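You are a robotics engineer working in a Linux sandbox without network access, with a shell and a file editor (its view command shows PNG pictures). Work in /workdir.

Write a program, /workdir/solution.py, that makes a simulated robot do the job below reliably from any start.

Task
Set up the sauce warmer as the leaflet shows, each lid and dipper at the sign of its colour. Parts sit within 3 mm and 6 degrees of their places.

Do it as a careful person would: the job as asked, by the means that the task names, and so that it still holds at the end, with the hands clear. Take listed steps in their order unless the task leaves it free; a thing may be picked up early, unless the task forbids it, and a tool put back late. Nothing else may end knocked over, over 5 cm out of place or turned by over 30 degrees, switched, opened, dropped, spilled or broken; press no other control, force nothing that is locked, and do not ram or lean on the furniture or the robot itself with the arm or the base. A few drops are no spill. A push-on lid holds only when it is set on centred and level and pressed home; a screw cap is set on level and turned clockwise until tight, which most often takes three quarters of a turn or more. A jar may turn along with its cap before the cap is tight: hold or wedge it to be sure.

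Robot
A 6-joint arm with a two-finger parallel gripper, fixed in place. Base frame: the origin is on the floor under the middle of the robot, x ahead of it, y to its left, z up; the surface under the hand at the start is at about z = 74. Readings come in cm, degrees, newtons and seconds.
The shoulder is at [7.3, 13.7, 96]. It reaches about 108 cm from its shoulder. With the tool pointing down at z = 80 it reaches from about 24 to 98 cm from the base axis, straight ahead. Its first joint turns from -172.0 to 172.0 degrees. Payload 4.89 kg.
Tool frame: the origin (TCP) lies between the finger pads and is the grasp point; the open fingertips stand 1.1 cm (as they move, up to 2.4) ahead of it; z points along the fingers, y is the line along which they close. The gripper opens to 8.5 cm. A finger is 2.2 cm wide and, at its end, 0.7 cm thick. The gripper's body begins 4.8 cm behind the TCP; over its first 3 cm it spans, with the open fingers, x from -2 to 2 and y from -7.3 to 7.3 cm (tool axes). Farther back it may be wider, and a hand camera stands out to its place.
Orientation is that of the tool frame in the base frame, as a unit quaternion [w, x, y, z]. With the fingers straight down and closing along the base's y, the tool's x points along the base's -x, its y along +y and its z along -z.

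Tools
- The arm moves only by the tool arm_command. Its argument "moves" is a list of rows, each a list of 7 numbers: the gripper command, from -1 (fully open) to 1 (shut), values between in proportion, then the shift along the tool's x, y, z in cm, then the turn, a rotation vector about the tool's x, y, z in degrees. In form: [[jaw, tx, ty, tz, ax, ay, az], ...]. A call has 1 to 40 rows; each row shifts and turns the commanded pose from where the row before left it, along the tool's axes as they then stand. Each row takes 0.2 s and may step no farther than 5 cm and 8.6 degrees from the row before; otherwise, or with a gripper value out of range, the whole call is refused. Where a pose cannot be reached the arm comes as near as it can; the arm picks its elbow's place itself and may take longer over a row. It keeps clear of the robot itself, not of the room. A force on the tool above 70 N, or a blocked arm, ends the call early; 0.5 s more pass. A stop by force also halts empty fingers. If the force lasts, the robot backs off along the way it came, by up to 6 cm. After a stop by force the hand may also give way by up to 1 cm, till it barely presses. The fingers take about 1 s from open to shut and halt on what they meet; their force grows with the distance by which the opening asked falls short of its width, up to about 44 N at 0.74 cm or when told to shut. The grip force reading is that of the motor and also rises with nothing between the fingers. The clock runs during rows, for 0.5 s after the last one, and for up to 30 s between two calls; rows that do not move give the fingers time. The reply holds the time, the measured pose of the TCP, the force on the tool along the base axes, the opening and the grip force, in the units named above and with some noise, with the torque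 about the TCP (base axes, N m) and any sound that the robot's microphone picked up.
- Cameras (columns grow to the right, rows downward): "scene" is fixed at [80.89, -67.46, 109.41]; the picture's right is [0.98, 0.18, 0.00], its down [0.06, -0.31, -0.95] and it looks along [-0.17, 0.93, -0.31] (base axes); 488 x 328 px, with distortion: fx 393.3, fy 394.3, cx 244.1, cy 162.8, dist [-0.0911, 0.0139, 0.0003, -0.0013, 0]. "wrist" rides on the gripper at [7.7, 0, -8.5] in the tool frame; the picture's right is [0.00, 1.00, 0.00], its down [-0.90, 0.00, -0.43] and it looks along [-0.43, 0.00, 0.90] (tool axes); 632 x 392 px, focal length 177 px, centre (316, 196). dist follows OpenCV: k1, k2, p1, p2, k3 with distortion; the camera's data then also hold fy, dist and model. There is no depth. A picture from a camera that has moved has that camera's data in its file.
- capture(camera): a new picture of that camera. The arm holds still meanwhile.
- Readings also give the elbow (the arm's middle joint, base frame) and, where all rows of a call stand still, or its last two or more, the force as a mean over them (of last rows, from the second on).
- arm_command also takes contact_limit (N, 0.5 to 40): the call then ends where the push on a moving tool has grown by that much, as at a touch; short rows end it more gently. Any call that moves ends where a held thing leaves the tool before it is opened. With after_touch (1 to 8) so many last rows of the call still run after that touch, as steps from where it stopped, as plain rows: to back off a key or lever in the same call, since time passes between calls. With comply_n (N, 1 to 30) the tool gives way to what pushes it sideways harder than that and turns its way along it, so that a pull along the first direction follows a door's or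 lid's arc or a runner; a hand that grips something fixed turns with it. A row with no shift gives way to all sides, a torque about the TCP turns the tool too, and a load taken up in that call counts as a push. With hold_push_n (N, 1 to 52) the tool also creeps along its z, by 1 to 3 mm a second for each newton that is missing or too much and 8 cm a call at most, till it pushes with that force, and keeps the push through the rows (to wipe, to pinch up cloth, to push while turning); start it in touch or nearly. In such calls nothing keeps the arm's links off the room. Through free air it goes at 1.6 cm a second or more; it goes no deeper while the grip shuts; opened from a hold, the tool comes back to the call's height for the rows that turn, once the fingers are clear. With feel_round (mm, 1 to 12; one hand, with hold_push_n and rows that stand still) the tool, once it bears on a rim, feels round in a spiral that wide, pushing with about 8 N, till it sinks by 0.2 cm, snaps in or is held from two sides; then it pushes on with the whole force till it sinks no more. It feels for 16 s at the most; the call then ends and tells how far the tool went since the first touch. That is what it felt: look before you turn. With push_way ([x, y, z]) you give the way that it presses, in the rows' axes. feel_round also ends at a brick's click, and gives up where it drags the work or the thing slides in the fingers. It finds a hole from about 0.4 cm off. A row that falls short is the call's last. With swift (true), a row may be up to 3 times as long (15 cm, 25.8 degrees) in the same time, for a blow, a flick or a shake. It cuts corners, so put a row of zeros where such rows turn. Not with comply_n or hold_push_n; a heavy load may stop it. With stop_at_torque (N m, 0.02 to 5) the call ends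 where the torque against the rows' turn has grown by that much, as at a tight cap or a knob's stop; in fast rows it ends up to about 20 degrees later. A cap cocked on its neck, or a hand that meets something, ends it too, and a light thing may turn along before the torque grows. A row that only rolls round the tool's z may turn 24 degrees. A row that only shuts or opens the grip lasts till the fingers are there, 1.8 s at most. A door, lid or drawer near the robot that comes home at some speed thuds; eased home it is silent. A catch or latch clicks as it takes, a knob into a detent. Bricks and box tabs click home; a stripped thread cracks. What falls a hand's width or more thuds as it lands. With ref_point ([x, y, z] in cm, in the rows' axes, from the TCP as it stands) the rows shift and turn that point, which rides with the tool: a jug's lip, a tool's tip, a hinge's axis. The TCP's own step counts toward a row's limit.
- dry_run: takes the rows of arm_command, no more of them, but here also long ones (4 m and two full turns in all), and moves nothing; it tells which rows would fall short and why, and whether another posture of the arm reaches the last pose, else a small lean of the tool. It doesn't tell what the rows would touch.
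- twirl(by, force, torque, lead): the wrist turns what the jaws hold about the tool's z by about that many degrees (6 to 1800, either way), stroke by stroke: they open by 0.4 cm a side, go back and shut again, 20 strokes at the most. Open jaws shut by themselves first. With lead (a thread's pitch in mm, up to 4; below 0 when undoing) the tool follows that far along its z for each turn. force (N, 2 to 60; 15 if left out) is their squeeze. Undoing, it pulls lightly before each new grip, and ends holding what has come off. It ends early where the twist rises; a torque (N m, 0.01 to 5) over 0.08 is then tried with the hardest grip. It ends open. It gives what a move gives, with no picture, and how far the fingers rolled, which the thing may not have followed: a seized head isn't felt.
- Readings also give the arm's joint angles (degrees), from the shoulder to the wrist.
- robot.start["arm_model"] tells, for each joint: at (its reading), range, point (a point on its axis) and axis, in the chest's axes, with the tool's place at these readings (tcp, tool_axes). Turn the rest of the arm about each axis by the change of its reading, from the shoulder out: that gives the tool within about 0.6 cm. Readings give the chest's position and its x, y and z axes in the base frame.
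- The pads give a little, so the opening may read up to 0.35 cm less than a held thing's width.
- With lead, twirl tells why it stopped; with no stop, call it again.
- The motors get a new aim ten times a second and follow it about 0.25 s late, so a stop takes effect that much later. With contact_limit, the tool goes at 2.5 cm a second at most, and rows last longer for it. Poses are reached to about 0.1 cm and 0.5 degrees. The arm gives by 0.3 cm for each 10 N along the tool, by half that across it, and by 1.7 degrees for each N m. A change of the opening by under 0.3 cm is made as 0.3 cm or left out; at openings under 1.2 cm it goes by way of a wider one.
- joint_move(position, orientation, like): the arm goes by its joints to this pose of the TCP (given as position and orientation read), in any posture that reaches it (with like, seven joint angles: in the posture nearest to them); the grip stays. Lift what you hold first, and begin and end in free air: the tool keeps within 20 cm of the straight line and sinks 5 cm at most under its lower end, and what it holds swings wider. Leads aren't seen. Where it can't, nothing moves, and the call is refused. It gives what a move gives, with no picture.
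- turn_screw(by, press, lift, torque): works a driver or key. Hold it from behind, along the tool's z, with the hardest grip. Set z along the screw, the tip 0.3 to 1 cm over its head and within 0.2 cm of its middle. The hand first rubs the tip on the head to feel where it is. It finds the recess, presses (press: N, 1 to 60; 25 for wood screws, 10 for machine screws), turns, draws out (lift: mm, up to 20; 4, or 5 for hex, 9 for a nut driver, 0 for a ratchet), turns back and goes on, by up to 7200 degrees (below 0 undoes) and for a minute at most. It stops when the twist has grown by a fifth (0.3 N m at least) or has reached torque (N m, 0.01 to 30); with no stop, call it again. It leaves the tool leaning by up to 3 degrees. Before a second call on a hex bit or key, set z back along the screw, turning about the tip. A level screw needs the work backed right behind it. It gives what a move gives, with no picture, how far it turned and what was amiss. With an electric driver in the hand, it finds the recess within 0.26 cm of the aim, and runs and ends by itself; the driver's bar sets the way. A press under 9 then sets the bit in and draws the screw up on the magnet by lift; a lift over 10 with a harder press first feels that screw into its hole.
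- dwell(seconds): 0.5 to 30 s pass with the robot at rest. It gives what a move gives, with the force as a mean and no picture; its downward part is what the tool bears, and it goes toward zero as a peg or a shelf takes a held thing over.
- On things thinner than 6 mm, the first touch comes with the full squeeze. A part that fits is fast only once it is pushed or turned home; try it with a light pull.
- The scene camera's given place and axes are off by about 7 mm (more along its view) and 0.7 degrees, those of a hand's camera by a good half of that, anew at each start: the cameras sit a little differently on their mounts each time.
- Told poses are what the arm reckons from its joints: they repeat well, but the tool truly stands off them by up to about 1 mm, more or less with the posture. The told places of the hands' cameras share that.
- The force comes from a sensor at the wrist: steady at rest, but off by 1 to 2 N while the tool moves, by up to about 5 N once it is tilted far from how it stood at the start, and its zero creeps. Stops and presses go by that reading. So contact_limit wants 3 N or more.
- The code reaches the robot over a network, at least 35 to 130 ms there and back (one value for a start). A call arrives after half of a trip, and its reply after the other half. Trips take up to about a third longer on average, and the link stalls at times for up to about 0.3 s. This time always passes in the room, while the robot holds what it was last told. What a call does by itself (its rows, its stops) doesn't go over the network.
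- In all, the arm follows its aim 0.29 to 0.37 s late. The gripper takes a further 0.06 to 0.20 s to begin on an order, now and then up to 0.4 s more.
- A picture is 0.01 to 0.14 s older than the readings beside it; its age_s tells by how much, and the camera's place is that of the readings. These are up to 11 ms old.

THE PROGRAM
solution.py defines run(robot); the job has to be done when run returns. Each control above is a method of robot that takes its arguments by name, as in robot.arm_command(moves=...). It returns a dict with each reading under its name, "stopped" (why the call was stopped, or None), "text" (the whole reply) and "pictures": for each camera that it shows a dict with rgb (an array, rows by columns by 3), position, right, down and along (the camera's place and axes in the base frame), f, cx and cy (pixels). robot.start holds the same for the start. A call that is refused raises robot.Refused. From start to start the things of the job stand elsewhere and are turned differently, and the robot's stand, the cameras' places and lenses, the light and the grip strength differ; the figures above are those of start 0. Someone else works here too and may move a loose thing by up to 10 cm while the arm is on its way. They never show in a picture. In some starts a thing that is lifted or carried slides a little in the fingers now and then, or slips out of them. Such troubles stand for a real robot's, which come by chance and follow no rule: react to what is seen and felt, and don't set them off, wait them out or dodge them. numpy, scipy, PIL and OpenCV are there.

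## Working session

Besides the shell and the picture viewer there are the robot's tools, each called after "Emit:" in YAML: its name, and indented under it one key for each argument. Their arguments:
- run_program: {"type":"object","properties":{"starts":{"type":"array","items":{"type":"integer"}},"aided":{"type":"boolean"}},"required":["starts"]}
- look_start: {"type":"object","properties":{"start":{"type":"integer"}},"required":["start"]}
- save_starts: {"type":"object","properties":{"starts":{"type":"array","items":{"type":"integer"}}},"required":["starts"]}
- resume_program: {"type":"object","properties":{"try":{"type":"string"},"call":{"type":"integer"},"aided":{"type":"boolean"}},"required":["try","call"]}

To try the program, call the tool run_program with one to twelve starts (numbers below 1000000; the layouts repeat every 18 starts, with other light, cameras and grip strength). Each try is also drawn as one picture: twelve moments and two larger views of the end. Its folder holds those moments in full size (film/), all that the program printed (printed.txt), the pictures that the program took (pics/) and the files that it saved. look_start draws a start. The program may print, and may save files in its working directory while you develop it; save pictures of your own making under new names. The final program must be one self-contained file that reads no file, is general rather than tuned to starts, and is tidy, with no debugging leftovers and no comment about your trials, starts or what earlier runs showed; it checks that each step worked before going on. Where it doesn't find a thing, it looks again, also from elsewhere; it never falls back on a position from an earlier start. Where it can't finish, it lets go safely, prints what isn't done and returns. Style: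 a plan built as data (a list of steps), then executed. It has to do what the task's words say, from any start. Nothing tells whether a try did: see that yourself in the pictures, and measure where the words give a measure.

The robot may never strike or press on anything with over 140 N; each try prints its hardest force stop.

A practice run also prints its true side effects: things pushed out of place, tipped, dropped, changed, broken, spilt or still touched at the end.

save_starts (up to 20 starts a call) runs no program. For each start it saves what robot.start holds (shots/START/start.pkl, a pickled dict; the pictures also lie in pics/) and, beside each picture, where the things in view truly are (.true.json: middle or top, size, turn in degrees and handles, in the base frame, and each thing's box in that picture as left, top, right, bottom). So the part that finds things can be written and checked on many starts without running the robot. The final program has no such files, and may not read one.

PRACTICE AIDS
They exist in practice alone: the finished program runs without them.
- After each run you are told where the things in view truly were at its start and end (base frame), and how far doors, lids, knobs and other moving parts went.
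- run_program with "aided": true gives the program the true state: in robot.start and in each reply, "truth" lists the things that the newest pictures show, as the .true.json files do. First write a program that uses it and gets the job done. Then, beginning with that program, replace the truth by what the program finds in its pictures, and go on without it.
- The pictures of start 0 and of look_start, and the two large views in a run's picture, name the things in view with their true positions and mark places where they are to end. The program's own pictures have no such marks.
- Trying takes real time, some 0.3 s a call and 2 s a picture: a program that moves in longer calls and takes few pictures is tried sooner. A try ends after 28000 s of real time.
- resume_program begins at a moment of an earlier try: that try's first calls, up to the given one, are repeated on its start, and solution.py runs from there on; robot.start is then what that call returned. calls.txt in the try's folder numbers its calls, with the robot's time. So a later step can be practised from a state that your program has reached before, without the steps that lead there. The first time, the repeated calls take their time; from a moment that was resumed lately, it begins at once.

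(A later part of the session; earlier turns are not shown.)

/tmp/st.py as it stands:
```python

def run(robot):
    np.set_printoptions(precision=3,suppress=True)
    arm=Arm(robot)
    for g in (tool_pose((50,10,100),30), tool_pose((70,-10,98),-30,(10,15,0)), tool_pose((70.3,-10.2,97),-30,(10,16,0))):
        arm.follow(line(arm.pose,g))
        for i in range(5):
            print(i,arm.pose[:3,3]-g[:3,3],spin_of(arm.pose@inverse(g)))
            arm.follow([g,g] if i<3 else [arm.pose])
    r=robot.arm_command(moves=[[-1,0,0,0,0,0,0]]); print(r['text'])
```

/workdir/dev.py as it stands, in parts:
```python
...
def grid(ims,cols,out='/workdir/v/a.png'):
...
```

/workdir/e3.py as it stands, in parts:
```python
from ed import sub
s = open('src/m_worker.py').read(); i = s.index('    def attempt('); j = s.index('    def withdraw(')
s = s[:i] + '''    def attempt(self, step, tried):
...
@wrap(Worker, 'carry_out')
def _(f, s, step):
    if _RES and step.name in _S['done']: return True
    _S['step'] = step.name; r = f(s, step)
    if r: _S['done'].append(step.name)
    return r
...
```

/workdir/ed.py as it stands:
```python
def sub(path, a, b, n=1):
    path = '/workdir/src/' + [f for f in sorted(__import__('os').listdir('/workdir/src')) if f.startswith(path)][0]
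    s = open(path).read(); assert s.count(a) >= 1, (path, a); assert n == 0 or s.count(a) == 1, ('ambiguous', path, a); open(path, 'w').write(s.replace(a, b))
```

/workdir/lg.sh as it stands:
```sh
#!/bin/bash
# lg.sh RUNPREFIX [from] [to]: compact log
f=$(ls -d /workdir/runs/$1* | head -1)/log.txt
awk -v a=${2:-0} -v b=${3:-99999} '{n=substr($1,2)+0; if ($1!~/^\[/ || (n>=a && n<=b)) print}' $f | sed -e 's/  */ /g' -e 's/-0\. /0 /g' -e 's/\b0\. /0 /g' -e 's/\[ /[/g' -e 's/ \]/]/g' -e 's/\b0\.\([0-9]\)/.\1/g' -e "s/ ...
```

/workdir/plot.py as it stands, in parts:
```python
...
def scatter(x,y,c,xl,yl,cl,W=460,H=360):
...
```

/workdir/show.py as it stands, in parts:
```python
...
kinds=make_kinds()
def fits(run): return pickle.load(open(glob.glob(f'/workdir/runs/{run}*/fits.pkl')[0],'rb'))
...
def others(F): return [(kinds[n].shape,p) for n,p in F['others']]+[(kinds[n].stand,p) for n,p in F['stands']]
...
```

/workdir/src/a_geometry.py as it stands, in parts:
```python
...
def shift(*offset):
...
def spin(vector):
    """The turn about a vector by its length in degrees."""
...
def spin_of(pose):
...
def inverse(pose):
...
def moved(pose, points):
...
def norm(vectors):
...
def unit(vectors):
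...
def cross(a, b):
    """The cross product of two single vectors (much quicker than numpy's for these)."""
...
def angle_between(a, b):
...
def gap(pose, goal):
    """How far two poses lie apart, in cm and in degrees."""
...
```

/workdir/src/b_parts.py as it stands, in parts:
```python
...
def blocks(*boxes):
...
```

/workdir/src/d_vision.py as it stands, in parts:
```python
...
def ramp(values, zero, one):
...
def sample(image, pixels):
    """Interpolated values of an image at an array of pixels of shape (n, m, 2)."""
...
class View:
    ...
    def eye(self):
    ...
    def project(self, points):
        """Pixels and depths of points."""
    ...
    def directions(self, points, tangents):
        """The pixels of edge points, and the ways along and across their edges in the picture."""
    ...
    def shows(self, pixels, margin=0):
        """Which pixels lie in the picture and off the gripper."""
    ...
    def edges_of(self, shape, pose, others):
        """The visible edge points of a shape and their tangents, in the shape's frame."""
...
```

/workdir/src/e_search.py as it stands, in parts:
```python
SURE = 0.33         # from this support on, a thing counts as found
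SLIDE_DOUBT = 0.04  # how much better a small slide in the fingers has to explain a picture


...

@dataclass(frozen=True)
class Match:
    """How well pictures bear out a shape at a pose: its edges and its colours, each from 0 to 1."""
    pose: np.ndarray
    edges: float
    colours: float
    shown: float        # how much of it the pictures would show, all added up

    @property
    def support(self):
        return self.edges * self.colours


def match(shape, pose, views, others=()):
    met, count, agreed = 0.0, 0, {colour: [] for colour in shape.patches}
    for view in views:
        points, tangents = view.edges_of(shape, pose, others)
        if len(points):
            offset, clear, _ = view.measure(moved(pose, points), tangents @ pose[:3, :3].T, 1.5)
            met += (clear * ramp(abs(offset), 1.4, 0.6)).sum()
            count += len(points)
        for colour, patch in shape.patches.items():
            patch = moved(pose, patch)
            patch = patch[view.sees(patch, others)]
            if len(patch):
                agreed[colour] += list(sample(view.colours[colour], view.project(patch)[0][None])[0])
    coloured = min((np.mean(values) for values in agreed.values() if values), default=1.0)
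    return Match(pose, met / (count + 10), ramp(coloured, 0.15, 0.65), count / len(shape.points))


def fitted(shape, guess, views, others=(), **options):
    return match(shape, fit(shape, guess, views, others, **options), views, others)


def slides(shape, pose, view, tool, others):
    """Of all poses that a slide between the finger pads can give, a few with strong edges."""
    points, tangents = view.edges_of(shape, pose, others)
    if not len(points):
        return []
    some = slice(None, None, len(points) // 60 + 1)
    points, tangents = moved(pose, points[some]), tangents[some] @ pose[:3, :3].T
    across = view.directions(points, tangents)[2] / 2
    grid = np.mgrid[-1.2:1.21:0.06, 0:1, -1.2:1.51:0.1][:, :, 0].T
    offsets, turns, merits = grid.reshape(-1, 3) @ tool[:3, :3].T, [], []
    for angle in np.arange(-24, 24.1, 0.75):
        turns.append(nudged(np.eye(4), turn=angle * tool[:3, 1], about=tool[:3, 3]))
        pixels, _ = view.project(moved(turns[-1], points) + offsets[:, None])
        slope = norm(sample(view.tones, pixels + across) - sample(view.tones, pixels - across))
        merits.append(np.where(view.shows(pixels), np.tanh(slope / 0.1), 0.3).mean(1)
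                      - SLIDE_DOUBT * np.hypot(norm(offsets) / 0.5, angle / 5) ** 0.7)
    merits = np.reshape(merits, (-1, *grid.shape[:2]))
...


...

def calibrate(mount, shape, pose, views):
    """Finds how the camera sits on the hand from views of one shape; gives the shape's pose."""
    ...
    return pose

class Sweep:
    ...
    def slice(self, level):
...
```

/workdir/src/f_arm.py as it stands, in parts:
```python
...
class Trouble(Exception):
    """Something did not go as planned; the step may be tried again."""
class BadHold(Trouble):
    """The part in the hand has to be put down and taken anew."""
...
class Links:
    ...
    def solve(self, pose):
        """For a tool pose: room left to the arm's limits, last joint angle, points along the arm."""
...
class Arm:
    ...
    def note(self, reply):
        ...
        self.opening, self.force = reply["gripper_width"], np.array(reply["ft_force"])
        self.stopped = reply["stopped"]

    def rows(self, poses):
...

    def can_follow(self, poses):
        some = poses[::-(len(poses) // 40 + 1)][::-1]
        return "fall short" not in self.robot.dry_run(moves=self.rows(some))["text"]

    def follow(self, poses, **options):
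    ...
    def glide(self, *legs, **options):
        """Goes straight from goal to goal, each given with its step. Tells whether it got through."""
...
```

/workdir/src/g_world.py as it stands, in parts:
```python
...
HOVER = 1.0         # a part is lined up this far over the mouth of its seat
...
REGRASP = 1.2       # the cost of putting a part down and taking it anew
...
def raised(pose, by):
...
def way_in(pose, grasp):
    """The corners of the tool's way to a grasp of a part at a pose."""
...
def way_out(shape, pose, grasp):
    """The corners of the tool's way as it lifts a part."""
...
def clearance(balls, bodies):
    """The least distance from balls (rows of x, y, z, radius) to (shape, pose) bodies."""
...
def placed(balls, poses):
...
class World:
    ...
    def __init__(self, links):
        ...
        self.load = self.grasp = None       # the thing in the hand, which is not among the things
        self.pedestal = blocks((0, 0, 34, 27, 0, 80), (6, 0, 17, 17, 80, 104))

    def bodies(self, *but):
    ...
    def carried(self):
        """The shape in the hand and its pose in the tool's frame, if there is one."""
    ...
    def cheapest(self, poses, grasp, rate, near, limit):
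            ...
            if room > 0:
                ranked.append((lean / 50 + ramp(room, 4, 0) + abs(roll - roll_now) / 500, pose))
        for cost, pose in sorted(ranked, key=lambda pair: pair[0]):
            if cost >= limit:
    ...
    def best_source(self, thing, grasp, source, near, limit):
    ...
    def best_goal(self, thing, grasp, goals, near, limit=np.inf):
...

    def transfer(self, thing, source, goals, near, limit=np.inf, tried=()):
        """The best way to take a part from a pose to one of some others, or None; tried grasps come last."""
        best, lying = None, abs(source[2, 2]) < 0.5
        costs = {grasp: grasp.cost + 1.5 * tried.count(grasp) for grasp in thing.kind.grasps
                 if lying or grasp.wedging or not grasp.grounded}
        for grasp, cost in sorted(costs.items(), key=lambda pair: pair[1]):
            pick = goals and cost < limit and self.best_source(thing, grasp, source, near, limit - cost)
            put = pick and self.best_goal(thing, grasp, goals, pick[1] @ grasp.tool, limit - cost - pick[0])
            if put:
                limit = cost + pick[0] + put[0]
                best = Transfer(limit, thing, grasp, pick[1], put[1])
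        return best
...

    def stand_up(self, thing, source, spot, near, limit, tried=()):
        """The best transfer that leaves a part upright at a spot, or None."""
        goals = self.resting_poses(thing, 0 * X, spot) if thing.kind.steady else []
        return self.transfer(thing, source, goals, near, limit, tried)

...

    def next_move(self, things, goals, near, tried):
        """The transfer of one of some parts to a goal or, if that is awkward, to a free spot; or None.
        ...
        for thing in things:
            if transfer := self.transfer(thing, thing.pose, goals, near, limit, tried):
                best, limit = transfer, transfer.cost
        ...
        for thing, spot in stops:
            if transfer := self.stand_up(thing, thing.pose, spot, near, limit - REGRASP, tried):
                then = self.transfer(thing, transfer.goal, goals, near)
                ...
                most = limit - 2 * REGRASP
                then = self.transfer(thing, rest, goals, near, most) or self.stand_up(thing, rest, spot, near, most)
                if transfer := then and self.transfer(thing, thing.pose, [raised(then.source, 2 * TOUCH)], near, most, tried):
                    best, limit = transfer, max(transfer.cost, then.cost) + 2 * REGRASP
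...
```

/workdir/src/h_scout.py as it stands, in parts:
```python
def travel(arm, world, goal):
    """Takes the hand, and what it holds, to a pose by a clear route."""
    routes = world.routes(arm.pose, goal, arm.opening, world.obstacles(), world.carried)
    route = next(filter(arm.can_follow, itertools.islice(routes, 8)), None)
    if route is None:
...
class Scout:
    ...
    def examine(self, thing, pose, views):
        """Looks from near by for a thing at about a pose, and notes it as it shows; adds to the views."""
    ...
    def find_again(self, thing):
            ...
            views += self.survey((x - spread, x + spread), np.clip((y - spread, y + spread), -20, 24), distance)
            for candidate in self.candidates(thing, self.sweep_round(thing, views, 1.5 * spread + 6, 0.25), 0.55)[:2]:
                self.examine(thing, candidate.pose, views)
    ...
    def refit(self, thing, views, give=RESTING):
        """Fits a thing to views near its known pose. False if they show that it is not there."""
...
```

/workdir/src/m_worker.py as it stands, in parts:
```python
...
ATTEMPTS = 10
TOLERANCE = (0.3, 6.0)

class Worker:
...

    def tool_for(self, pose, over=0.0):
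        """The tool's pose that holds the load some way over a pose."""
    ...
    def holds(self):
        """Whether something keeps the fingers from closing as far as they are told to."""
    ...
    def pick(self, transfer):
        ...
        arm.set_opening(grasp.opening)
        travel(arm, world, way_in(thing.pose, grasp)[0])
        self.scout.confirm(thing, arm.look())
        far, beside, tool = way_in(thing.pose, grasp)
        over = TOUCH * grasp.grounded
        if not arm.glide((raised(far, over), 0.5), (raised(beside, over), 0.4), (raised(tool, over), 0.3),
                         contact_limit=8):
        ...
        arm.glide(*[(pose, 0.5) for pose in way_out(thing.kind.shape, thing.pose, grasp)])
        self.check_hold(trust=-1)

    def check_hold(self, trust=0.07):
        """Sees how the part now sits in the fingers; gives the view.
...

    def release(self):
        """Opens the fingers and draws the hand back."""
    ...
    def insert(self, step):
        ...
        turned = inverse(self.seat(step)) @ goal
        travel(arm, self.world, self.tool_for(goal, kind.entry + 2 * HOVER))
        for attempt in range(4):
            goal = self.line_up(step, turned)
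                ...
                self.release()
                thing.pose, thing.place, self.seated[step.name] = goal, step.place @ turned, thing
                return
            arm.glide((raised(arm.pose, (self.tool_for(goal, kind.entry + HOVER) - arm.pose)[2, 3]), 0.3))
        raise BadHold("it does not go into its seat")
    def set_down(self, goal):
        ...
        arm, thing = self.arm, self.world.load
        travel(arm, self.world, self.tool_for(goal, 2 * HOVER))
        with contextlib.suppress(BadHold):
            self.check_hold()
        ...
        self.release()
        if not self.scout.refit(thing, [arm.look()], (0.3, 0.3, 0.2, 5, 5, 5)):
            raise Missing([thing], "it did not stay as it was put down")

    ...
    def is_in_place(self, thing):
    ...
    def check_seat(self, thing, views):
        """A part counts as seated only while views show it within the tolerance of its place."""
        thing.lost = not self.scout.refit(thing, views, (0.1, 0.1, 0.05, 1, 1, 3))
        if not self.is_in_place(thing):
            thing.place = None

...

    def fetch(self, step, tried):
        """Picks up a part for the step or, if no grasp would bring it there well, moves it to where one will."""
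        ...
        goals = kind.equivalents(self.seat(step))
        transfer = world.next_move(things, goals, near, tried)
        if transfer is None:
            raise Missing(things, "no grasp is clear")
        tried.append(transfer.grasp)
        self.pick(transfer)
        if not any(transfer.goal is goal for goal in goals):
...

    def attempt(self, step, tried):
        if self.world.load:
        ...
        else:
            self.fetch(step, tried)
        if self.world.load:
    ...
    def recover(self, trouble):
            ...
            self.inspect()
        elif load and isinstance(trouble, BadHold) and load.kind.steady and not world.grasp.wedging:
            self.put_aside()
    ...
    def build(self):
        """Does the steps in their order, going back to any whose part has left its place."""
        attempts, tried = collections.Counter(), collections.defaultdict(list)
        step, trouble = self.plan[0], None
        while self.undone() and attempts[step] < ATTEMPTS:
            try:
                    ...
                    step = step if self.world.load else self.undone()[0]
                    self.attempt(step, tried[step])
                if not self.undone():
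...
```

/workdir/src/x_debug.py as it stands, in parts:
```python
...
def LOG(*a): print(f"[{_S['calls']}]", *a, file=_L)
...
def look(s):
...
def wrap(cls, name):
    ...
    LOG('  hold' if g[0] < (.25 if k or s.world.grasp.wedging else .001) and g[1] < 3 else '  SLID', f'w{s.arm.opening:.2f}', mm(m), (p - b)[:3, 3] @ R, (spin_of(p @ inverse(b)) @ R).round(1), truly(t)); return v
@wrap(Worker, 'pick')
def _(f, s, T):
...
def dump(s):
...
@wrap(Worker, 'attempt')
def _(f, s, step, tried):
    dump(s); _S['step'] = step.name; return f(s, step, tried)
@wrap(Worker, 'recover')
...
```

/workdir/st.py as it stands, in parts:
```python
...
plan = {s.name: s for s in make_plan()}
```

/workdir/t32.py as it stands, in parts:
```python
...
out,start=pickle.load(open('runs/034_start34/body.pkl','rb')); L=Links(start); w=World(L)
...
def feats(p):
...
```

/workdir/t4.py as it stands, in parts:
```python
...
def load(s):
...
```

View /workdir/v/a.png

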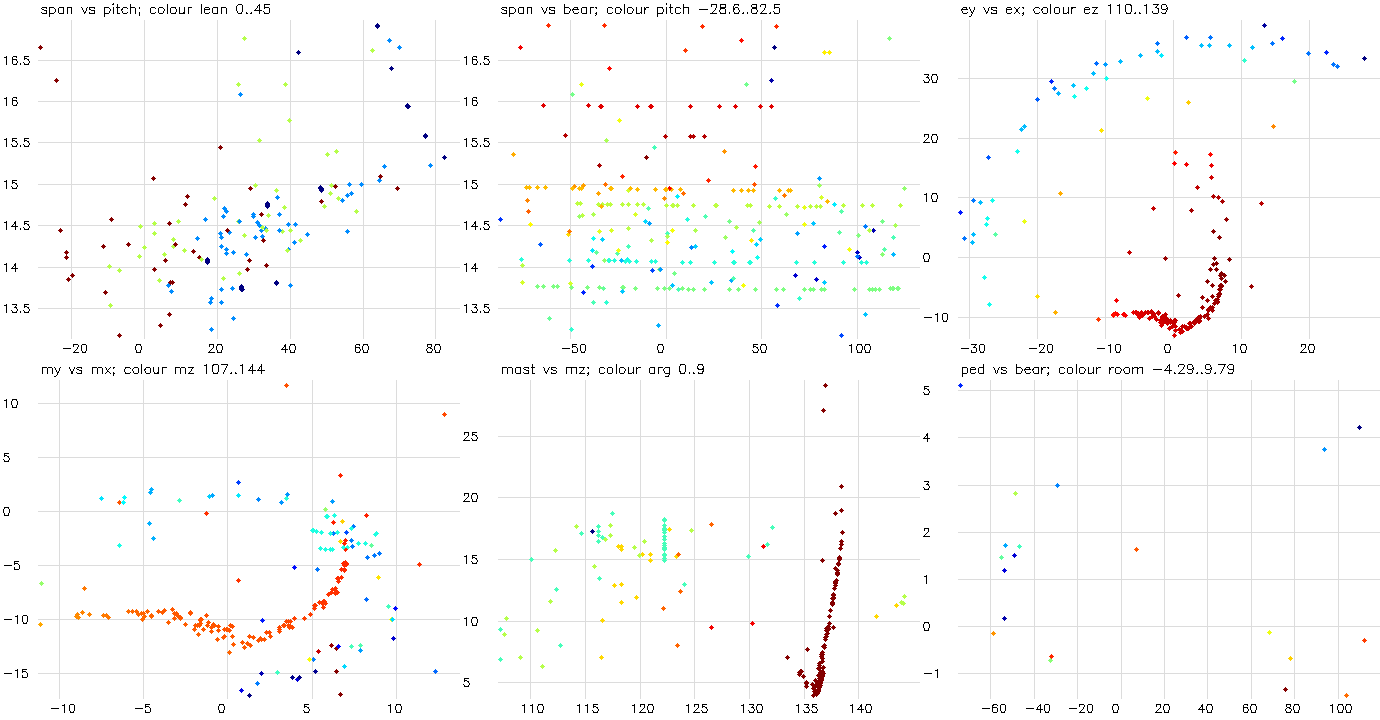

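```bash
cd /workdir; cat > t34.py <<'EOF'
from t32 import *
from plot import scatter
print(np.array(start['arm_model']['point']).round(1)); print(np.array(start['arm_model']['axis']).round(2))
def more(p):
    f=feats(p); room,roll,pts=L.solve(p); side=unit(pts[2]-pts[4]); f['side']=side; f['pts']=pts; f['pitch']=np.degrees(np.arctan2(pts[4,2]-96,norm((pts[4]-L.shoulder)[:2])))
    f['up']=L.shoulder+13.7*side+np.outer(np.linspace(0,1,12),pts[-1]-L.shoulder); f['j1']=np.degrees(np.arctan2(-side[0],side[1])); out=cross(side,Z); f['j2']=np.degrees(np.arctan2((pts[-1]-L.shoulder)@out,pts[-1,2]-96)); return f
F=[more(r[k]) for r,k,y in D if y and 'body' in y]; G={k:np.array([f[k] for f in F]) for k in F[0]}
t=(G['span']>15.3)&(G['room']>-6)
U=G['up'][t]; ims=[scatter(G['j1'][t],G['j2'][t],G['span'][t],'j1','j2','span'),scatter(U[...,0].ravel(),U[...,1].ravel(),U[...,2].ravel(),'x','y','z')]
ok=[more(p) for r,k,y in D for p in r[:k or 0][::2]]; ims.append(scatter(np.array([f['j1'] for f in ok]),np.array([f['j2'] for f in ok]),np.array([f['span'] for f in ok]),'j1','j2 ok','span'))
grid(ims,3)
EOF
python3 t34.py
```

```text
[[ 6.   0.   0. ]
 [-4.3  9.2  0. ]
 [-4.3  9.2  0. ]
 [ 3.6 -1.6 42.4]
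 [29.2 27.1 35. ]
 [19.8 35.5 35. ]
 [26.4 43.  25. ]]
[[ 0.    0.    1.  ]
 [-0.75  0.67  0.  ]
 [ 0.    0.    0.  ]
 [-0.75  0.67  0.  ]
 [ 0.75 -0.67  0.  ]
 [-0.67 -0.75 -0.  ]
 [ 0.   -0.   -1.  ]]
```

View /workdir/v/a.png

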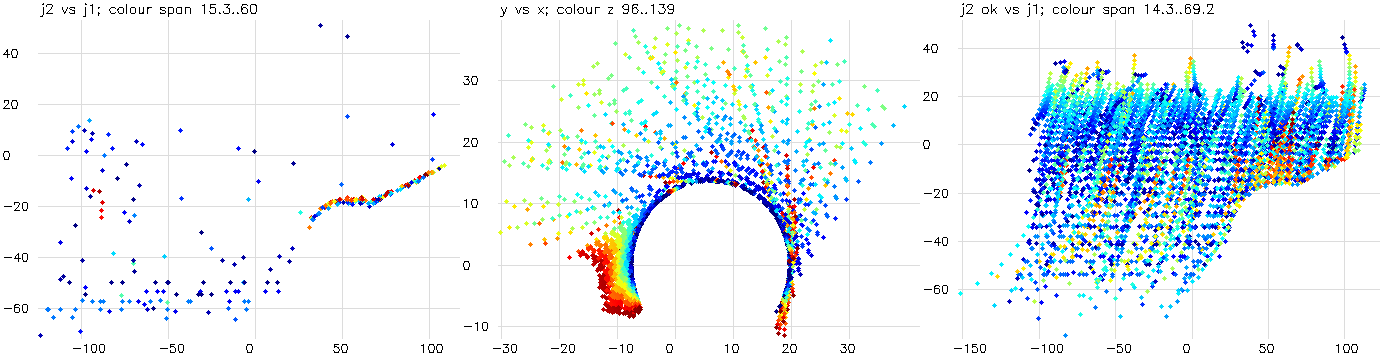

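```bash
cd /workdir; cat > /tmp/e1.py <<'EOF'
from ed import sub
sub('f_', '''    MAST = (-5.0, -14.0)        # stands on the pedestal, behind the arm
''', '''    MAST = (-5.0, -14.0)        # stands on the pedestal, behind the arm
    # for angles of the first joint, how far the upper arm can lean back before it nears the mast
    LEAN_BACK = (-5, 20, 30, 42, 72, 100, 115), (50, 37, 23, 16, 14.5, 5, 0)
''')
sub('f_', '''        room = min(self.upper + self.fore - 1.0 - span, span - 14.5, forearm_end @ out - 5.0,
                   (168 - abs(roll)) / 3, (60 - abs(angle_between(sideways, along) - 90)) / 3,
                   norm(points[:, :2] - self.MAST).min() - 10.0)
''', '''        lean_back = np.degrees(np.arctan2(-elbow @ out, elbow[2]))
        room = min(self.upper + self.fore - 1.0 - span, span - 15.0, forearm_end @ out - 5.0,
                   (168 - abs(roll)) / 3, (60 - abs(angle_between(sideways, along) - 90)) / 3,
                   norm(points[:, :2] - self.MAST).min() - 10.0,
                   (np.interp(np.degrees(turn), *self.LEAN_BACK) - lean_back) / 2)
''')
EOF
PYTHONPATH=. python3 /tmp/e1.py; cat > t35.py <<'EOF'
from t32 import *
def more(p):
    f=feats(p); room,roll,pts=L.solve(p); side=unit(pts[2]-pts[4]); f['j1']=np.degrees(np.arctan2(-side[0],side[1])); out=cross(side,Z); f['j2']=np.degrees(np.arctan2((pts[-1]-L.shoulder)@out,pts[-1,2]-96)); f['arg']=norm(pts[:,:2]-L.MAST).argmin(); b=placed(B,[p]); f['pc']=clearance(b,[(w.pedestal,np.eye(4))]); return f
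F=[more(r[k]) for r,k,y in D if y and 'body' in y]
for f in F:
    if f['room']>0 and f['pc']>0.3: print(' '.join(f'{k}={f[k]:.0f}' if abs(f[k])>20 else f'{k}={f[k]:.1f}' for k in 'room z bear lean j1 j2 span mast arg hm pc hand_r roll'.split()))
print(np.percentile([L.solve(r[k-1])[0] for r,k,y in D if y and 'body' in y],[0,5,10,25,50,75,90]))
EOF
python3 t35.py
```

```text
room=0.1 z=98 bear=-23 lean=45 j1=-24 j2=-42 span=15.1 mast=17.5 arg=6.0 hm=29 pc=3.0 hand_r=16.2 roll=159
room=0.6 z=87 bear=-56 lean=12.0 j1=-112 j2=-48 span=17.2 mast=12.6 arg=4.0 hm=15.1 pc=3.0 hand_r=14.3 roll=122
room=1.5 z=122 bear=-64 lean=0.0 j1=-88 j2=-24 span=54 mast=11.5 arg=5.0 hm=22 pc=3.0 hand_r=25 roll=64
room=0.4 z=122 bear=-61 lean=25 j1=-93 j2=-13.8 span=56 mast=10.4 arg=6.0 hm=31 pc=3.0 hand_r=35 roll=-104
room=1.3 z=122 bear=-56 lean=25 j1=-89 j2=-14.0 span=58 mast=11.3 arg=6.0 hm=23 pc=3.0 hand_r=26 roll=-42
room=0.1 z=76 bear=-53 lean=25 j1=-94 j2=6.4 span=21 mast=10.1 arg=6.0 hm=19.7 pc=3.0 hand_r=22 roll=152
room=0.4 z=87 bear=45 lean=12.0 j1=14.1 j2=-39 span=18.0 mast=11.0 arg=7.0 hm=29 pc=2.1 hand_r=11.7 roll=-0.6
room=4.0 z=106 bear=14.1 lean=45 j1=-70 j2=-42 span=36 mast=15.2 arg=4.0 hm=23 pc=3.0 hand_r=8.9 roll=-62
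room=4.9 z=92 bear=53 lean=45 j1=-3.9 j2=-17.1 span=29 mast=14.9 arg=9.0 hm=33 pc=3.0 hand_r=15.6 roll=-108
room=1.3 z=78 bear=55 lean=45 j1=53 j2=47 span=16.3 mast=33 arg=4.0 hm=40 pc=3.0 hand_r=24 roll=129
room=0.0 z=87 bear=22 lean=12.0 j1=-3.3 j2=-42 span=15.0 mast=14.9 arg=6.0 hm=31 pc=3.0 hand_r=15.2 roll=-166
room=0.1 z=98 bear=46 lean=12.0 j1=-6.7 j2=-50 span=28 mast=15.2 arg=6.0 hm=31 pc=0.9 hand_r=13.0 roll=50
room=1.9 z=87 bear=19.1 lean=0.0 j1=-18.5 j2=-41 span=16.9 mast=16.8 arg=6.0 hm=31 pc=3.0 hand_r=15.6 roll=11.6
room=2.0 z=122 bear=-67 lean=0.0 j1=-88 j2=-18.4 span=56 mast=12.0 arg=5.0 hm=25 pc=3.0 hand_r=28 roll=13.6
room=7.9 z=87 bear=14.9 lean=45 j1=-42 j2=-16.7 span=23 mast=17.9 arg=7.0 hm=23 pc=0.4 hand_r=8.9 roll=9.6
room=3.7 z=87 bear=1.0 lean=45 j1=-72 j2=-26 span=18.7 mast=15.0 arg=4.0 hm=27 pc=3.0 hand_r=16.8 roll=24
room=5.2 z=98 bear=4.6 lean=25 j1=-52 j2=-40 span=30 mast=17.3 arg=5.0 hm=30 pc=3.0 hand_r=14.9 roll=67
room=1.4 z=122 bear=-66 lean=0.0 j1=-88 j2=-21 span=55 mast=11.4 arg=5.0 hm=23 pc=3.0 hand_r=27 roll=18.1
room=6.9 z=92 bear=31 lean=25 j1=-25 j2=-36 span=25 mast=17.4 arg=6.0 hm=33 pc=3.0 hand_r=15.9 roll=68
room=1.1 z=78 bear=-49 lean=12.0 j1=-74 j2=-3.5 span=16.1 mast=14.5 arg=5.0 hm=20 pc=3.0 hand_r=15.0 roll=-12.7
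room=2.9 z=83 bear=-88 lean=45 j1=-82 j2=2.8 span=22 mast=12.9 arg=6.0 hm=11.3 pc=3.0 hand_r=16.5 roll=13.1
room=2.4 z=76 bear=-55 lean=25 j1=-84 j2=8.6 span=23 mast=12.4 arg=7.0 hm=20 pc=1.5 hand_r=18.2 roll=66
room=0.7 z=87 bear=-76 lean=12.0 j1=-110 j2=-47 span=16.6 mast=12.5 arg=4.0 hm=10.8 pc=0.8 hand_r=12.2 roll=113
room=2.3 z=87 bear=38 lean=12.0 j1=-12.0 j2=-42 span=17.4 mast=16.0 arg=6.0 hm=32 pc=3.0 hand_r=15.3 roll=12.3
room=1.6 z=78 bear=57 lean=45 j1=38 j2=51 span=16.6 mast=32 arg=4.0 hm=42 pc=3.0 hand_r=24 roll=67
room=1.9 z=87 bear=-62 lean=0.0 j1=-99 j2=-41 span=16.9 mast=11.9 arg=4.0 hm=14.1 pc=3.0 hand_r=15.0 roll=18.3
room=0.2 z=76 bear=-67 lean=0.0 j1=-93 j2=8.8 span=17.4 mast=10.2 arg=5.0 hm=18.3 pc=3.0 hand_r=22 roll=-98
room=0.4 z=83 bear=30 lean=25 j1=-31 j2=-30 span=15.4 mast=17.7 arg=6.0 hm=33 pc=3.0 hand_r=17.2 roll=92
room=1.2 z=87 bear=-30 lean=0.0 j1=-69 j2=-45 span=16.4 mast=15.6 arg=4.0 hm=21 pc=2.0 hand_r=13.4 roll=24
room=4.4 z=87 bear=-1.9 lean=45 j1=-75 j2=-22 span=21 mast=14.4 arg=5.0 hm=26 pc=3.0 hand_r=15.7 roll=132
room=6.4 z=80 bear=7.0 lean=45 j1=-9.5 j2=3.0 span=21 mast=19.0 arg=9.0 hm=25 pc=0.8 hand_r=9.6 roll=89
room=0.1 z=80 bear=-44 lean=25 j1=-94 j2=-16.0 span=16.2 mast=10.1 arg=4.0 hm=17.9 pc=1.5 hand_r=15.3 roll=112
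room=1.9 z=83 bear=-47 lean=45 j1=-86 j2=0.3 span=26 mast=11.9 arg=6.0 hm=19.8 pc=1.7 hand_r=15.2 roll=108
room=3.0 z=98 bear=-28 lean=25 j1=-81 j2=-38 span=31 mast=13.0 arg=4.0 hm=22 pc=3.0 hand_r=15.9 roll=94
room=1.9 z=87 bear=-32 lean=0.0 j1=-70 j2=-41 span=16.9 mast=15.3 arg=4.0 hm=22 pc=3.0 hand_r=14.4 roll=2.9
room=3.0 z=76 bear=-49 lean=25 j1=-68 j2=5.8 span=18.0 mast=15.4 arg=7.0 hm=19.1 pc=2.8 hand_r=15.0 roll=-39
[-10.1   -4.6   -4.03  -1.97  -0.19   0.56   1.12]
```

```bash
cd /workdir; cat > t36.py <<'EOF'
# true slides in the hand from aided logs
from show import *
import re
for d in sorted(glob.glob('runs/0[2-9]*_start*/log.txt')):
    run=d.split('/')[1]; txt=open(d).read()
    if '| true' not in txt or (len(sys.argv)>1 and run<sys.argv[1]): continue
    try: A={F['views'][-1][0]:F for F in fits(run) if F['tag']=='hold'}
    except Exception: continue
    base=[p for F in A.values() for n,p in F['others'] if n=='base']
    if not base: continue
    R=base[0][:3,:3]; last=None
    for l in txt.split('\n'):
        if 'pick at' in l: last=None
        m=re.match(r'\[(\d+)\]\s+(hold|SLID).*\| true \[([^\]]*)\] tilt (\d+)',l)
        if not m or int(m[1]) not in A: continue
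        F=A[int(m[1])]; tool=F['views'][-1][2]; mid=kinds[F['kind']].shape.middle
        c=moved(inverse(tool),moved(F['pose'],mid)+R@np.array(m[3].split(),float)+.18*Z)
        ref=last if last is not None else moved(inverse(tool)@F['before'],mid)
        if norm(c-ref)>.3 and norm(c-ref)<3: print(run,m[1],F['kind'],'first' if last is None else '','true',c-ref,'est',moved(inverse(tool)@F['pose'],mid)-moved(inverse(tool)@F['before'],mid),'turn',(spin_of(F['pose']@inverse(F['before']))@tool[:3,:3]).round(0),'g',(-tool[2,:3]).round(1),'tilt',m[4])
        last=c
EOF
python3 t36.py
```

```text
032_start0 449 green sign first true [ 0.35  0.05 -0.2 ] est [ 0.14  0.01 -0.05] turn [ 0.  2. -0.] g [-0.7  0.   0.7] tilt 90
033_start19 347 yellow dipper  true [ 0.31 -0.05  0.08] est [0.27 0.01 0.31] turn [-0. -3.  0.] g [-0.9 -0.   0.5] tilt 1
```

```bash
cd /workdir; ls runs/033_start28 | grep -v state; ./lg.sh 033_start28 | grep "SITS" | cut -c1-140; ls runs/033_start28/film | head -20
```

```text
calls.txt
film
film.png
fits.pkl
log.txt
pics
printed.txt
solution.py
[69] SITS candle True [0 .01 .02] [0 -.4 0] | true [.05 .01 -.14] tilt 0 inbase [-9. -1. 2.9]
[90] SITS candle True [-.01 .09 .02] [.1 -.3 0] | true [.05 -.02 -.17] tilt 0 inbase [0 -1.1 2.9]
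[122] SITS candle True [.03 -.03 -.01] [0 -.3 0] | true [-.04 .04 -.13] tilt 0 inbase [9. -1. 2.9]
[140] SITS panel True [.07 .01 0] [0 .4 -.6] 
[158] SITS panel True [-.02 -.02 0] [.2 0 -.5] 
[176] SITS plate True [-.06 -.04 -.09] [-.2 0 .1] 
[193] SITS pot True [-.02 .11 .02] [.6 -1. -.1] | true [.06 .03 -.11] tilt 0 inbase [-9. -1. 8.]
[211] SITS pot True [-.16 .01 -.02] [.5 -.3 -.1] | true [-.05 .06 -.17] tilt 0 inbase [0 -1. 8.]
[255] SITS pot True [.09 .02 -.02] [.2 .1 0] | true [-.07 .12 -.23] tilt 0 inbase [8.8 -.79 8.]
[274] SITS yellow lid True [-.05 .06 -.03] [.3 -.7 0] | true [.02 .02 -.19] tilt 0 inbase [-9. -1. 11.6]
[293] SITS green lid True [-.12 .05 -.04] [.5 -.1 0] | true [-.02 .03 -.21] tilt 0 inbase [0 -1. 11.6]
[311] SITS red lid True [.13 -.08 -.05] [-.1 -.1 0] | true [-.06 .07 -.25] tilt 0 inbase [8.8 -.79 11.6]
[330] SITS yellow dipper True [-.01 -.02 -.01] [.5 -1.1 1.1] | true [-.03 -.03 -.19] tilt 0 inbase [-8.89 6.52 8.8]
[351] SITS green dipper True [.09 -.06 0] [.3 -1.2 1.] | true [.06 .04 -.14] tilt 0 inbase [.11 6.5 8.8]
[369] SITS red dipper True [.01 -.01 0] [.2 0 -.5] | true [-.14 .07 -.17] tilt 0 inbase [8.88 6.62 8.8]
[395] SITS yellow sign True [-.05 -.11 -.02] [.5 -.3 -.3] | true [-.02 .14 -.22] tilt 1 inbase [-9.1 -7.8 4.]
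[413] SITS green sign True [-.03 -.03 -.01] [.2 .1 .7] | true [-.09 .04 -.18] tilt 0 inbase [-.09 -7.8 4.]
[430] SITS red sign True [.01 .09 -.02] [-.3 .2 1.1] | true [-.03 .08 -.24] tilt 0 inbase [8.98 -7.82 4.]
[449] SITS yellow lid True [.01 .05 -.11] [-.1 0 0] | true [.04 .04 -.13] tilt 0 inbase [-9. -.97 11.6]
[449] SITS green lid True [-.04 .08 -.13] [-.2 .4 0] | true [0 .04 -.12] tilt 0 inbase [0 -1. 11.6]
[449] SITS red lid True [.15 -.01 -.16] [-.9 .2 0] | true [-.02 .09 -.11] tilt 0 inbase [8.8 -.83 11.6]
[449] SITS yellow dipper True [.13 -.04 -.02] [.4 -.9 -1.3] | true [.03 .02 -.11] tilt 0 inbase [-8.88 6.53 8.8]
[449] SITS green dipper True [.16 -.1 -.01] [-.1 0 2.2] | true [0 .05 -.13] tilt 0 inbase [.12 6.5 8.8]
[449] SITS red dipper True [.05 -.1 .01] [-.2 .7 2.9] | true [-.1 .12 -.17] tilt 0 inbase [8.92 6.57 8.8]
[449] SITS yellow sign True [0 -.06 .03] [0 -.1 -.6] | true [-.09 .11 -.23] tilt 0 inbase [-9.12 -7.77 4.]
[449] SITS green sign True [-.06 .01 .02] [.2 .4 1.2] | true [-.04 .02 -.23] tilt 0 inbase [-.12 -7.8 4.]
[449] SITS red sign True [.05 .08 -.02] [-.5 -.1 .4] | true [.06 .08 -.21] tilt 0 inbase [8.98 -7.83 4.]
00_0s.png
01_28s.png
02_59s.png
03_136s.png
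04_172s.png
05_225s.png
06_281s.png
07_352s.png
08_444s.png
09_639s.png
10_788s.png
11_955s.png
```

```bash
cd /workdir; cp -r src src_bak_033; rm src/z_body.py; cat > /tmp/e1.py <<'EOF'
from ed import sub
sub('f_', "norm(points[:, :2] - self.MAST).min() - 10.0,", "norm(points[:8, :2] - self.MAST).min() - 12.0,")
sub('f_', '''        self.stopped = reply["stopped"]
''', '''        self.stopped = reply["stopped"] or ("out of reach" if "out of reach" in reply["text"] else None)
''')
sub('f_', '''    def can_follow(self, poses):
        some = poses[::-(len(poses) // 40 + 1)][::-1]
        return "fall short" not in self.robot.dry_run(moves=self.rows(some))["text"]
''', '''    def can_follow(self, route, then):
        """Whether the arm can go along a route, and then on to up to ten poses."""
        some = route[::-(len(route) // 30 + 1)][::-1]
        return "fall short" not in self.robot.dry_run(moves=self.rows([*some, *then]))["text"]
''')
sub('h_', '''def travel(arm, world, goal):
    """Takes the hand, and what it holds, to a pose by a clear route."""''', '''def travel(arm, world, goal, then=()):
    """Takes the hand, and what it holds, by a clear route to a pose from which it can go on to others."""''')
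sub('h_', "route = next(filter(arm.can_follow, itertools.islice(routes, 8)), None)", "route = next((route for route in itertools.islice(routes, 8) if arm.can_follow(route, then)), None)")
# shunned poses
sub('g_', '''        self.pedestal = blocks(''', '''        self.shunned = []                   # tool poses at which the present step has failed
        self.pedestal = blocks(''')
sub('g_', '''                ranked.append((lean / 50 + ramp(room, 4, 0) + abs(roll - roll_now) / 500, pose))
''', '''                failures = sum(offset < 5 and turn < 25 for offset, turn in map(gap, self.shunned, itertools.repeat(tool)))
                ranked.append((lean / 50 + ramp(room, 4, 0) + abs(roll - roll_now) / 500 + failures, pose))
''')
sub('g_', '''    def transfer(self, thing, source, goals, near, limit=np.inf, tried=()):
        """The best way to take a part from a pose to one of some others, or None; tried grasps come last."""
        best, lying = None, abs(source[2, 2]) < 0.5
        costs = {grasp: grasp.cost + 1.5 * tried.count(grasp) for grasp in thing.kind.grasps
                 if lying or grasp.wedging or not grasp.grounded}
        for grasp, cost in sorted(costs.items(), key=lambda pair: pair[1]):
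            pick = goals and cost < limit and self.best_source(thing, grasp, source, near, limit - cost)
            put = pick and self.best_goal(thing, grasp, goals, pick[1] @ grasp.tool, limit - cost - pick[0])
            if put:
                limit = cost + pick[0] + put[0]
''', '''    def transfer(self, thing, source, goals, near, limit=np.inf):
        """The best way to take a part from a pose to one of some others, or None."""
        best, lying = None, abs(source[2, 2]) < 0.5
        for grasp in sorted(thing.kind.grasps, key=lambda grasp: grasp.cost):
            usable = goals and grasp.cost < limit and (lying or grasp.wedging or not grasp.grounded)
            pick = usable and self.best_source(thing, grasp, source, near, limit - grasp.cost)
            put = pick and self.best_goal(thing, grasp, goals, pick[1] @ grasp.tool, limit - grasp.cost - pick[0])
            if put:
                limit = grasp.cost + pick[0] + put[0]
''')
sub('g_', "def stand_up(self, thing, source, spot, near, limit, tried=()):", "def stand_up(self, thing, source, spot, near, limit):")
sub('g_', "return self.transfer(thing, source, goals, near, limit, tried)", "return self.transfer(thing, source, goals, near, limit)")
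sub('g_', "def next_move(self, things, goals, near, tried):", "def next_move(self, things, goals, near):")
sub('g_', "self.transfer(thing, thing.pose, goals, near, limit, tried)", "self.transfer(thing, thing.pose, goals, near, limit)")
sub('g_', "limit - REGRASP, tried)", "limit - REGRASP)")
sub('g_', "near, most, tried)", "near, most)")
sub('m_', "def fetch(self, step, tried):", "def fetch(self, step):")
sub('m_', "world.next_move(things, goals, near, tried)", "world.next_move(things, goals, near)")
sub('m_', "        tried.append(transfer.grasp)\n", "")
sub('m_', "def attempt(self, step, tried):", "def attempt(self, step):")
sub('m_', "self.fetch(step, tried)", "self.fetch(step)")
sub('m_', '''        attempts, tried = collections.Counter(), collections.defaultdict(list)
        step, trouble = self.plan[0], None
''', '''        attempts, step, trouble = collections.Counter(), self.plan[0], None
''')
sub('m_', "self.attempt(step, tried[step])", "self.attempt(step)")
sub('m_', '''    def tool_for(self''', '''    def go_to_work(self, ready, *then):
        """Takes the hand to where it is ready to go on to some poses; a retry will shun the last of them."""
        self.world.shunned.append(then[-1])
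        travel(self.arm, self.world, ready, then)

    def tool_for(self''')
sub('m_', '''        travel(arm, world, way_in(thing.pose, grasp)[0])
''', '''        far, beside, tool = way_in(thing.pose, grasp)
        self.go_to_work(far, beside, *way_out(thing.kind.shape, thing.pose, grasp)[::-1], thing.pose @ grasp.tool)
''')
sub('m_', "        travel(arm, self.world, self.tool_for(goal, kind.entry + 2 * HOVER))\n", "        self.go_to_work(self.tool_for(goal, kind.entry + 2 * HOVER), self.tool_for(goal))\n")
sub('m_', "        travel(arm, self.world, self.tool_for(goal, 2 * HOVER))\n", "        self.go_to_work(self.tool_for(goal, 2 * HOVER), self.tool_for(goal))\n")
sub('m_', '''                thing.pose, thing.place, self.seated[step.name] = goal, step.place @ turned, thing
''', '''                thing.pose, thing.place, self.seated[step.name] = goal, step.place @ turned, thing
                self.world.shunned.clear()
''')
sub('x_', '''def _(f, s, step, tried):
    dump(s); _S['step'] = step.name; return f(s, step, tried)''', '''def _(f, s, step):
    dump(s); _S['step'] = step.name; return f(s, step)''')
EOF
PYTHONPATH=. python3 /tmp/e1.py; grep -n "tried" src/*.py t16.py t17.py t26.py; cat t17.py
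```

```text
src/f_arm.py:4:    """Something did not go as planned; the step may be tried again."""
from t16 import *
def layout(s):
    start=pickle.load(open(f'shots/{s}/start.pkl','rb')); W=Worker(Fake(start),make_plan()); w=W.world
    B,P,m=pickle.load(open(f'sv/cal{s}.pkl','rb')); B[2,3]=P[2,3]-.1; w.board=B; w.furniture=[table_shape()]; W.scout.base=Thing(W.scout.kinds['base'],P); w.things=[W.scout.base]
    for n,p in pickle.load(open(f'sv/found{s}.pkl','rb')):
        if n=='base': continue
        t=Thing(W.scout.kinds[n],p); w.things.append(t)
        if t.kind.stand: w.stands[t]=t.kind.stand,p
    return W
if __name__=='__main__':
    for s in map(int,sys.argv[1:]): print('==',s,flush=True); simulate(layout(s),False)
```

```bash
cd /workdir; python3 - <<'EOF'
from ed import sub
s=open('src/d_vision.py').read()+open('src/e_search.py').read()
import re
for f in ('src/d_vision.py','src/e_search.py'):
    s=open(f).read()
    if 'def slides(' in s:
        i=s.index('def slides('); j=s.index('def calibrate(')
        new='''@dataclass(frozen=True)
class Glance:
    """A view of a part in the fingers. Its methods take and give the part's pose in the tool's frame."""
    shape: Shape
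    view: View
    tool: np.ndarray
    others: list

    def match(self, held):
        return match(self.shape, self.tool @ held, [self.view], self.others)

    def fit(self, held, give=(0.1, 0.05, 0.07, 1.5, 2, 1.5), reaches=(2, 1.5, 1.2)):
        pose = fit(self.shape, self.tool @ held, [self.view], self.others, give, reaches, self.tool[:3, :3])
        return inverse(self.tool) @ pose

    def slides(self, held):
        """Of all poses that a slide between the pads can give, a few that show plainly and have strong edges."""
        view, pose = self.view, self.tool @ held
        outline, tangents = view.edges_of(self.shape, pose, self.others)
        if not len(outline):
            return []
        some = slice(None, None, len(outline) // 60 + 1)
        outline, tangents = outline[some], tangents[some]
        before, _, across = view.directions(moved(pose, outline), tangents @ pose[:3, :3].T)
        grid = np.mgrid[-1.2:1.21:0.06, 0:1, -1.2:1.51:0.1][:, :, 0].T
        offsets, angles, merits = grid.reshape(-1, 3), np.arange(-24, 24.1, 0.75), []
        for angle in angles:
            pixels, _ = view.project(moved(self.tool, moved(spin(angle * Y) @ held, outline) + offsets[:, None]))
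            slope = norm(sample(view.tones, pixels + across / 2) - sample(view.tones, pixels - across / 2))
            merits.append(np.where(view.shows(pixels), np.tanh(slope / 0.1), 0.3).mean(1)
                          - slide_doubt(norm(offsets), angle))
        merits = np.reshape(merits, (-1, *grid.shape[:2]))
        peaks = np.where(merits == ndimage.maximum_filter(merits, (9, 5, 7)), merits, -1).ravel()
        found = [self.fit(shift(offsets[index % len(offsets)]) @ spin(angles[index // len(offsets)] * Y) @ held)
                 for index in np.argsort(-peaks)[:4]]
        return [slid for slid in found
                if abs(((view.project(moved(self.tool @ slid, outline))[0] - before) * across).sum(1)).max() > 1.6]


def slide_doubt(offset, turn):
    """How much better than no slide a slide in the fingers has to explain the pictures."""
    return 0.07 + 0.04 * np.hypot(offset / 0.5, turn / 5) ** 0.7


def likeliest_hold(held, slides, glances):
    def merit(option):
        matches = [glance.match(option) for glance in glances]
        doubt = 0 if option is held else slide_doubt(*gap(option @ inverse(held), np.eye(4)))
        return np.mean([found.edges * (1 + found.colours) / 2 for found in matches]) - doubt
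    return max([held, *slides], key=merit)


'''
        open(f,'w').write(s[:i]+new+s[j:])
for f in ('src/d_vision.py','src/e_search.py'):
    s=open(f).read(); open(f,'w').write(s.replace('SLIDE_DOUBT = 0.04  # how much better a small slide in the fingers has to explain a picture\n',''))
s=open('src/m_worker.py').read(); i=s.index('    def check_hold('); j=s.index('    def release(')
s=s[:i]+'''    def glance(self):
        world = self.world
        if not self.holds():
            raise Trouble("it slipped out of the fingers")
        return Glance(world.grasp.profile or world.load.kind.shape, self.arm.look(), self.arm.pose, world.bodies())

    def check_hold(self, fresh=False):
        """Sees how the part now sits in the fingers; gives the view.

        The edges behind a part can mislead, so a slide counts only if a second view bears it out.
        """
        arm, world = self.arm, self.world
        held, glance = world.carried[1], self.glance()
        if world.grasp.wedging:
            held = glance.fit(held, give=(0.5, 0.5, 0.5, 5, 5, 5), reaches=(10, 8, 6, 4, 3, 2, 1.5, 1.2))
        else:
            held = glance.fit(held) if fresh else held
            first, slides = glance, glance.slides(held)
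            if likeliest_hold(held, slides, [first]) is not held:
                arm.glide((raised(arm.pose, 1.5), 0.5))
                glance = self.glance()
                held = likeliest_hold(held, slides + glance.slides(held), [first, glance])
        if glance.match(held).edges < 0.15 and not world.grasp.profile:
            raise BadHold("it is not to be seen in the fingers")
        world.grasp = dataclasses.replace(world.grasp, tool=inverse(held))
        glance.view.carried = [(world.load.kind.shape, arm.pose @ held)]
        return glance.view

'''+s[j:]
open('src/m_worker.py','w').write(s)
sub('m_','self.check_hold(trust=-1)','self.check_hold(fresh=True)')
sub('m_','''        if not self.scout.refit(thing, [arm.look()], (0.3, 0.3, 0.2, 5, 5, 5)):
            raise Missing''','''        self.scout.examine(thing, thing.pose, [])
        if thing.lost:
            raise Missing''')
sub('m_','''        thing.lost = not self.scout.refit(thing, views, (0.1, 0.1, 0.05, 1, 1, 3))
        if not self.is_in_place(thing):
''','''        if not (self.scout.refit(thing, views, (0.1, 0.1, 0.05, 1, 1, 3)) and self.is_in_place(thing)):
            self.scout.examine(thing, thing.pose, [])
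        if not self.is_in_place(thing):
''')
sub('m_','TOLERANCE = (0.3, 6.0)','TOLERANCE = (0.35, 6.0)     # a part seen farther off its place is taken and put in again')
sub('m_','''        """A part counts as seated only while views show it within the tolerance of its place."""''','''        """A part counts as seated only while views, or in doubt nearer ones, show it in its place."""''')
sub('m_','isinstance(trouble, BadHold) and load.kind.steady and not world.grasp.wedging','isinstance(trouble, BadHold) and not world.grasp.wedging')
sub('h_','''1.5 * spread + 6, 0.25), 0.55)''','''1.5 * spread + 6, 0.25), 0.47)''')
sub('x_','''@wrap(Worker, 'pick')''','''_lh = likeliest_hold
def likeliest_hold(held, slides, glances):
    r = _lh(held, slides, glances)
    if len(glances) > 1 and r is held: LOG('  no slide after all')
    return r
@wrap(Worker, 'pick')''')
EOF
grep -n "^SURE" -A3 src/*.py | head; ./build.sh src/x_debug.py; time python3 t17.py 1 10 16 6 2>&1 | cut -c1-150 | tail -30
```

```text
src/e_search.py:1:SURE = 0.33         # from this support on, a thing counts as found
src/e_search.py-2-
src/e_search.py-3-
src/e_search.py-4-def fit(shape, pose, views, others=(), give=(1, 1, 1, 10, 10, 10), reaches=(4, 3, 2, 1.5, 1.2),
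2078 solution.py
== 1
Traceback (most recent call last):
  File "/workdir/t17.py", line 11, in <module>
    for s in map(int,sys.argv[1:]): print('==',s,flush=True); simulate(layout(s),False)
                                                              ~~~~~~~~^^^^^^^^^^^^^^^^^
  File "/workdir/t16.py", line 13, in simulate
    T=w.next_move(things,goals,near,[]); direct=T and any(T.goal is g for g in goals)
TypeError: World.next_move() takes 4 positional arguments but 5 were given
real	0m0.875s
user	0m0.719s
sys	0m0.134s
```

```bash
cd /workdir; sed -i 's/near,\[\])/near)/' t16.py t26.py; cat t16.py; (python3 t17.py 1 16 > /tmp/a.txt 2>&1 &  python3 t17.py 10 6 > /tmp/b.txt 2>&1; wait); cat /tmp/a.txt /tmp/b.txt | cut -c1-150
```

```text
from st import *
import time
def describe(W,T,name):
    w=W.world; g=T.grasp; a,b=T.source@g.tool,T.goal@g.tool; up=T.thing.kind.entry+.5
    cam=moved(inverse(W.scout.base.pose),moved(b,CAMERA_IN_TOOL[:3,3]))-moved(inverse(W.scout.base.pose),b[:3,3])
    return f"{name:14s} cost {T.cost:.1f} w{g.width} lean {angle_between(a[:3,2],-Z):.0f}/{angle_between(b[:3,2],-Z):.0f} clr {w.pick_clearance(T.thing,g,T.source):.1f}/{w.place_clearance(T.thing,g,T.goal):.1f} hid {w.hidden(T.thing,raised(T.goal,up),g):.2f} cam {cam[:2].round()}"
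def simulate(W,verbose=True):
    w=W.world; near=W.arm.pose; bad=[]
    for step in W.plan:
        if W.is_done(step): continue
        for k in range(4):
            t0=time.time(); kind=W.scout.kinds[step.kind]; things=[W.seated[step.name]] if step.name in W.seated else [t for t in w.things if t.kind is kind and t not in W.seated.values()]; goals=kind.equivalents(W.seat(step))
            T=w.next_move(things,goals,near); direct=T and any(T.goal is g for g in goals)
            if T is None: print(step.name,'NO GRASP'); return
            t1=time.time(); d=describe(W,T,step.name+('' if direct else '*')); g=T.grasp; far=way_in(T.source,g)[0]
            r1=next(w.routes(near,far,g.opening,w.obstacles()),None); w.things.remove(T.thing); w.load,w.grasp=T.thing,g
            s,e=way_out(kind.shape,T.source,g)[-1],raised(T.goal@g.tool,kind.entry*bool(direct)+2); r2=next(w.routes(s,e,g.width,w.obstacles(),w.carried),None)
            low=[moved(p@w.carried[1],kind.shape.outline)[:,2].min()-75 for p in r2] if r2 else [0]
            if verbose or T.cost>4 or not(r1 and r2) or not direct: print(d,'route',r1 and len(r1),r2 and len(r2),f'h {np.median(low):.0f}/{max(low):.0f} {t1-t0:.1f}s {time.time()-t1:.1f}s')
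            w.load=None; w.things.append(T.thing); T.thing.pose=T.goal; near=T.goal@g.tool@shift(0,0,-6)
            if direct: T.thing.place=inverse(W.scout.base.pose)@T.goal; W.seated[step.name]=T.thing; break
if __name__=='__main__':
    for a in sys.argv[1:]: simulate(state(a))
== 1
right candle*  cost 4.6 w4.38 lean 32/48 clr 0.9/0.8 hid 0.00 cam [-0.  1.] route 17 12 h 4/6 13.4s 0.1s
yellow dipper* cost 5.2 w3.6 lean 26/62 clr 1.0/0.6 hid 0.00 cam [4. 1.] route 41 31 h 10/24 4.5s 0.6s
== 16
right pot*     cost 2.3 w8.3 lean 37/36 clr 3.0/2.9 hid 0.00 cam [-1. -0.] route 23 16 h 4/4 4.2s 0.2s
== 10
right candle*  cost 4.3 w4.38 lean 32/48 clr 1.1/0.8 hid 0.00 cam [0. 1.] route 21 15 h 7/14 11.4s 0.2s
== 6
right pot*     cost 1.5 w8.3 lean 24/24 clr 3.0/3.0 hid 0.00 cam [ 2. -3.] route 22 17 h 3/4 5.7s 0.8s
```

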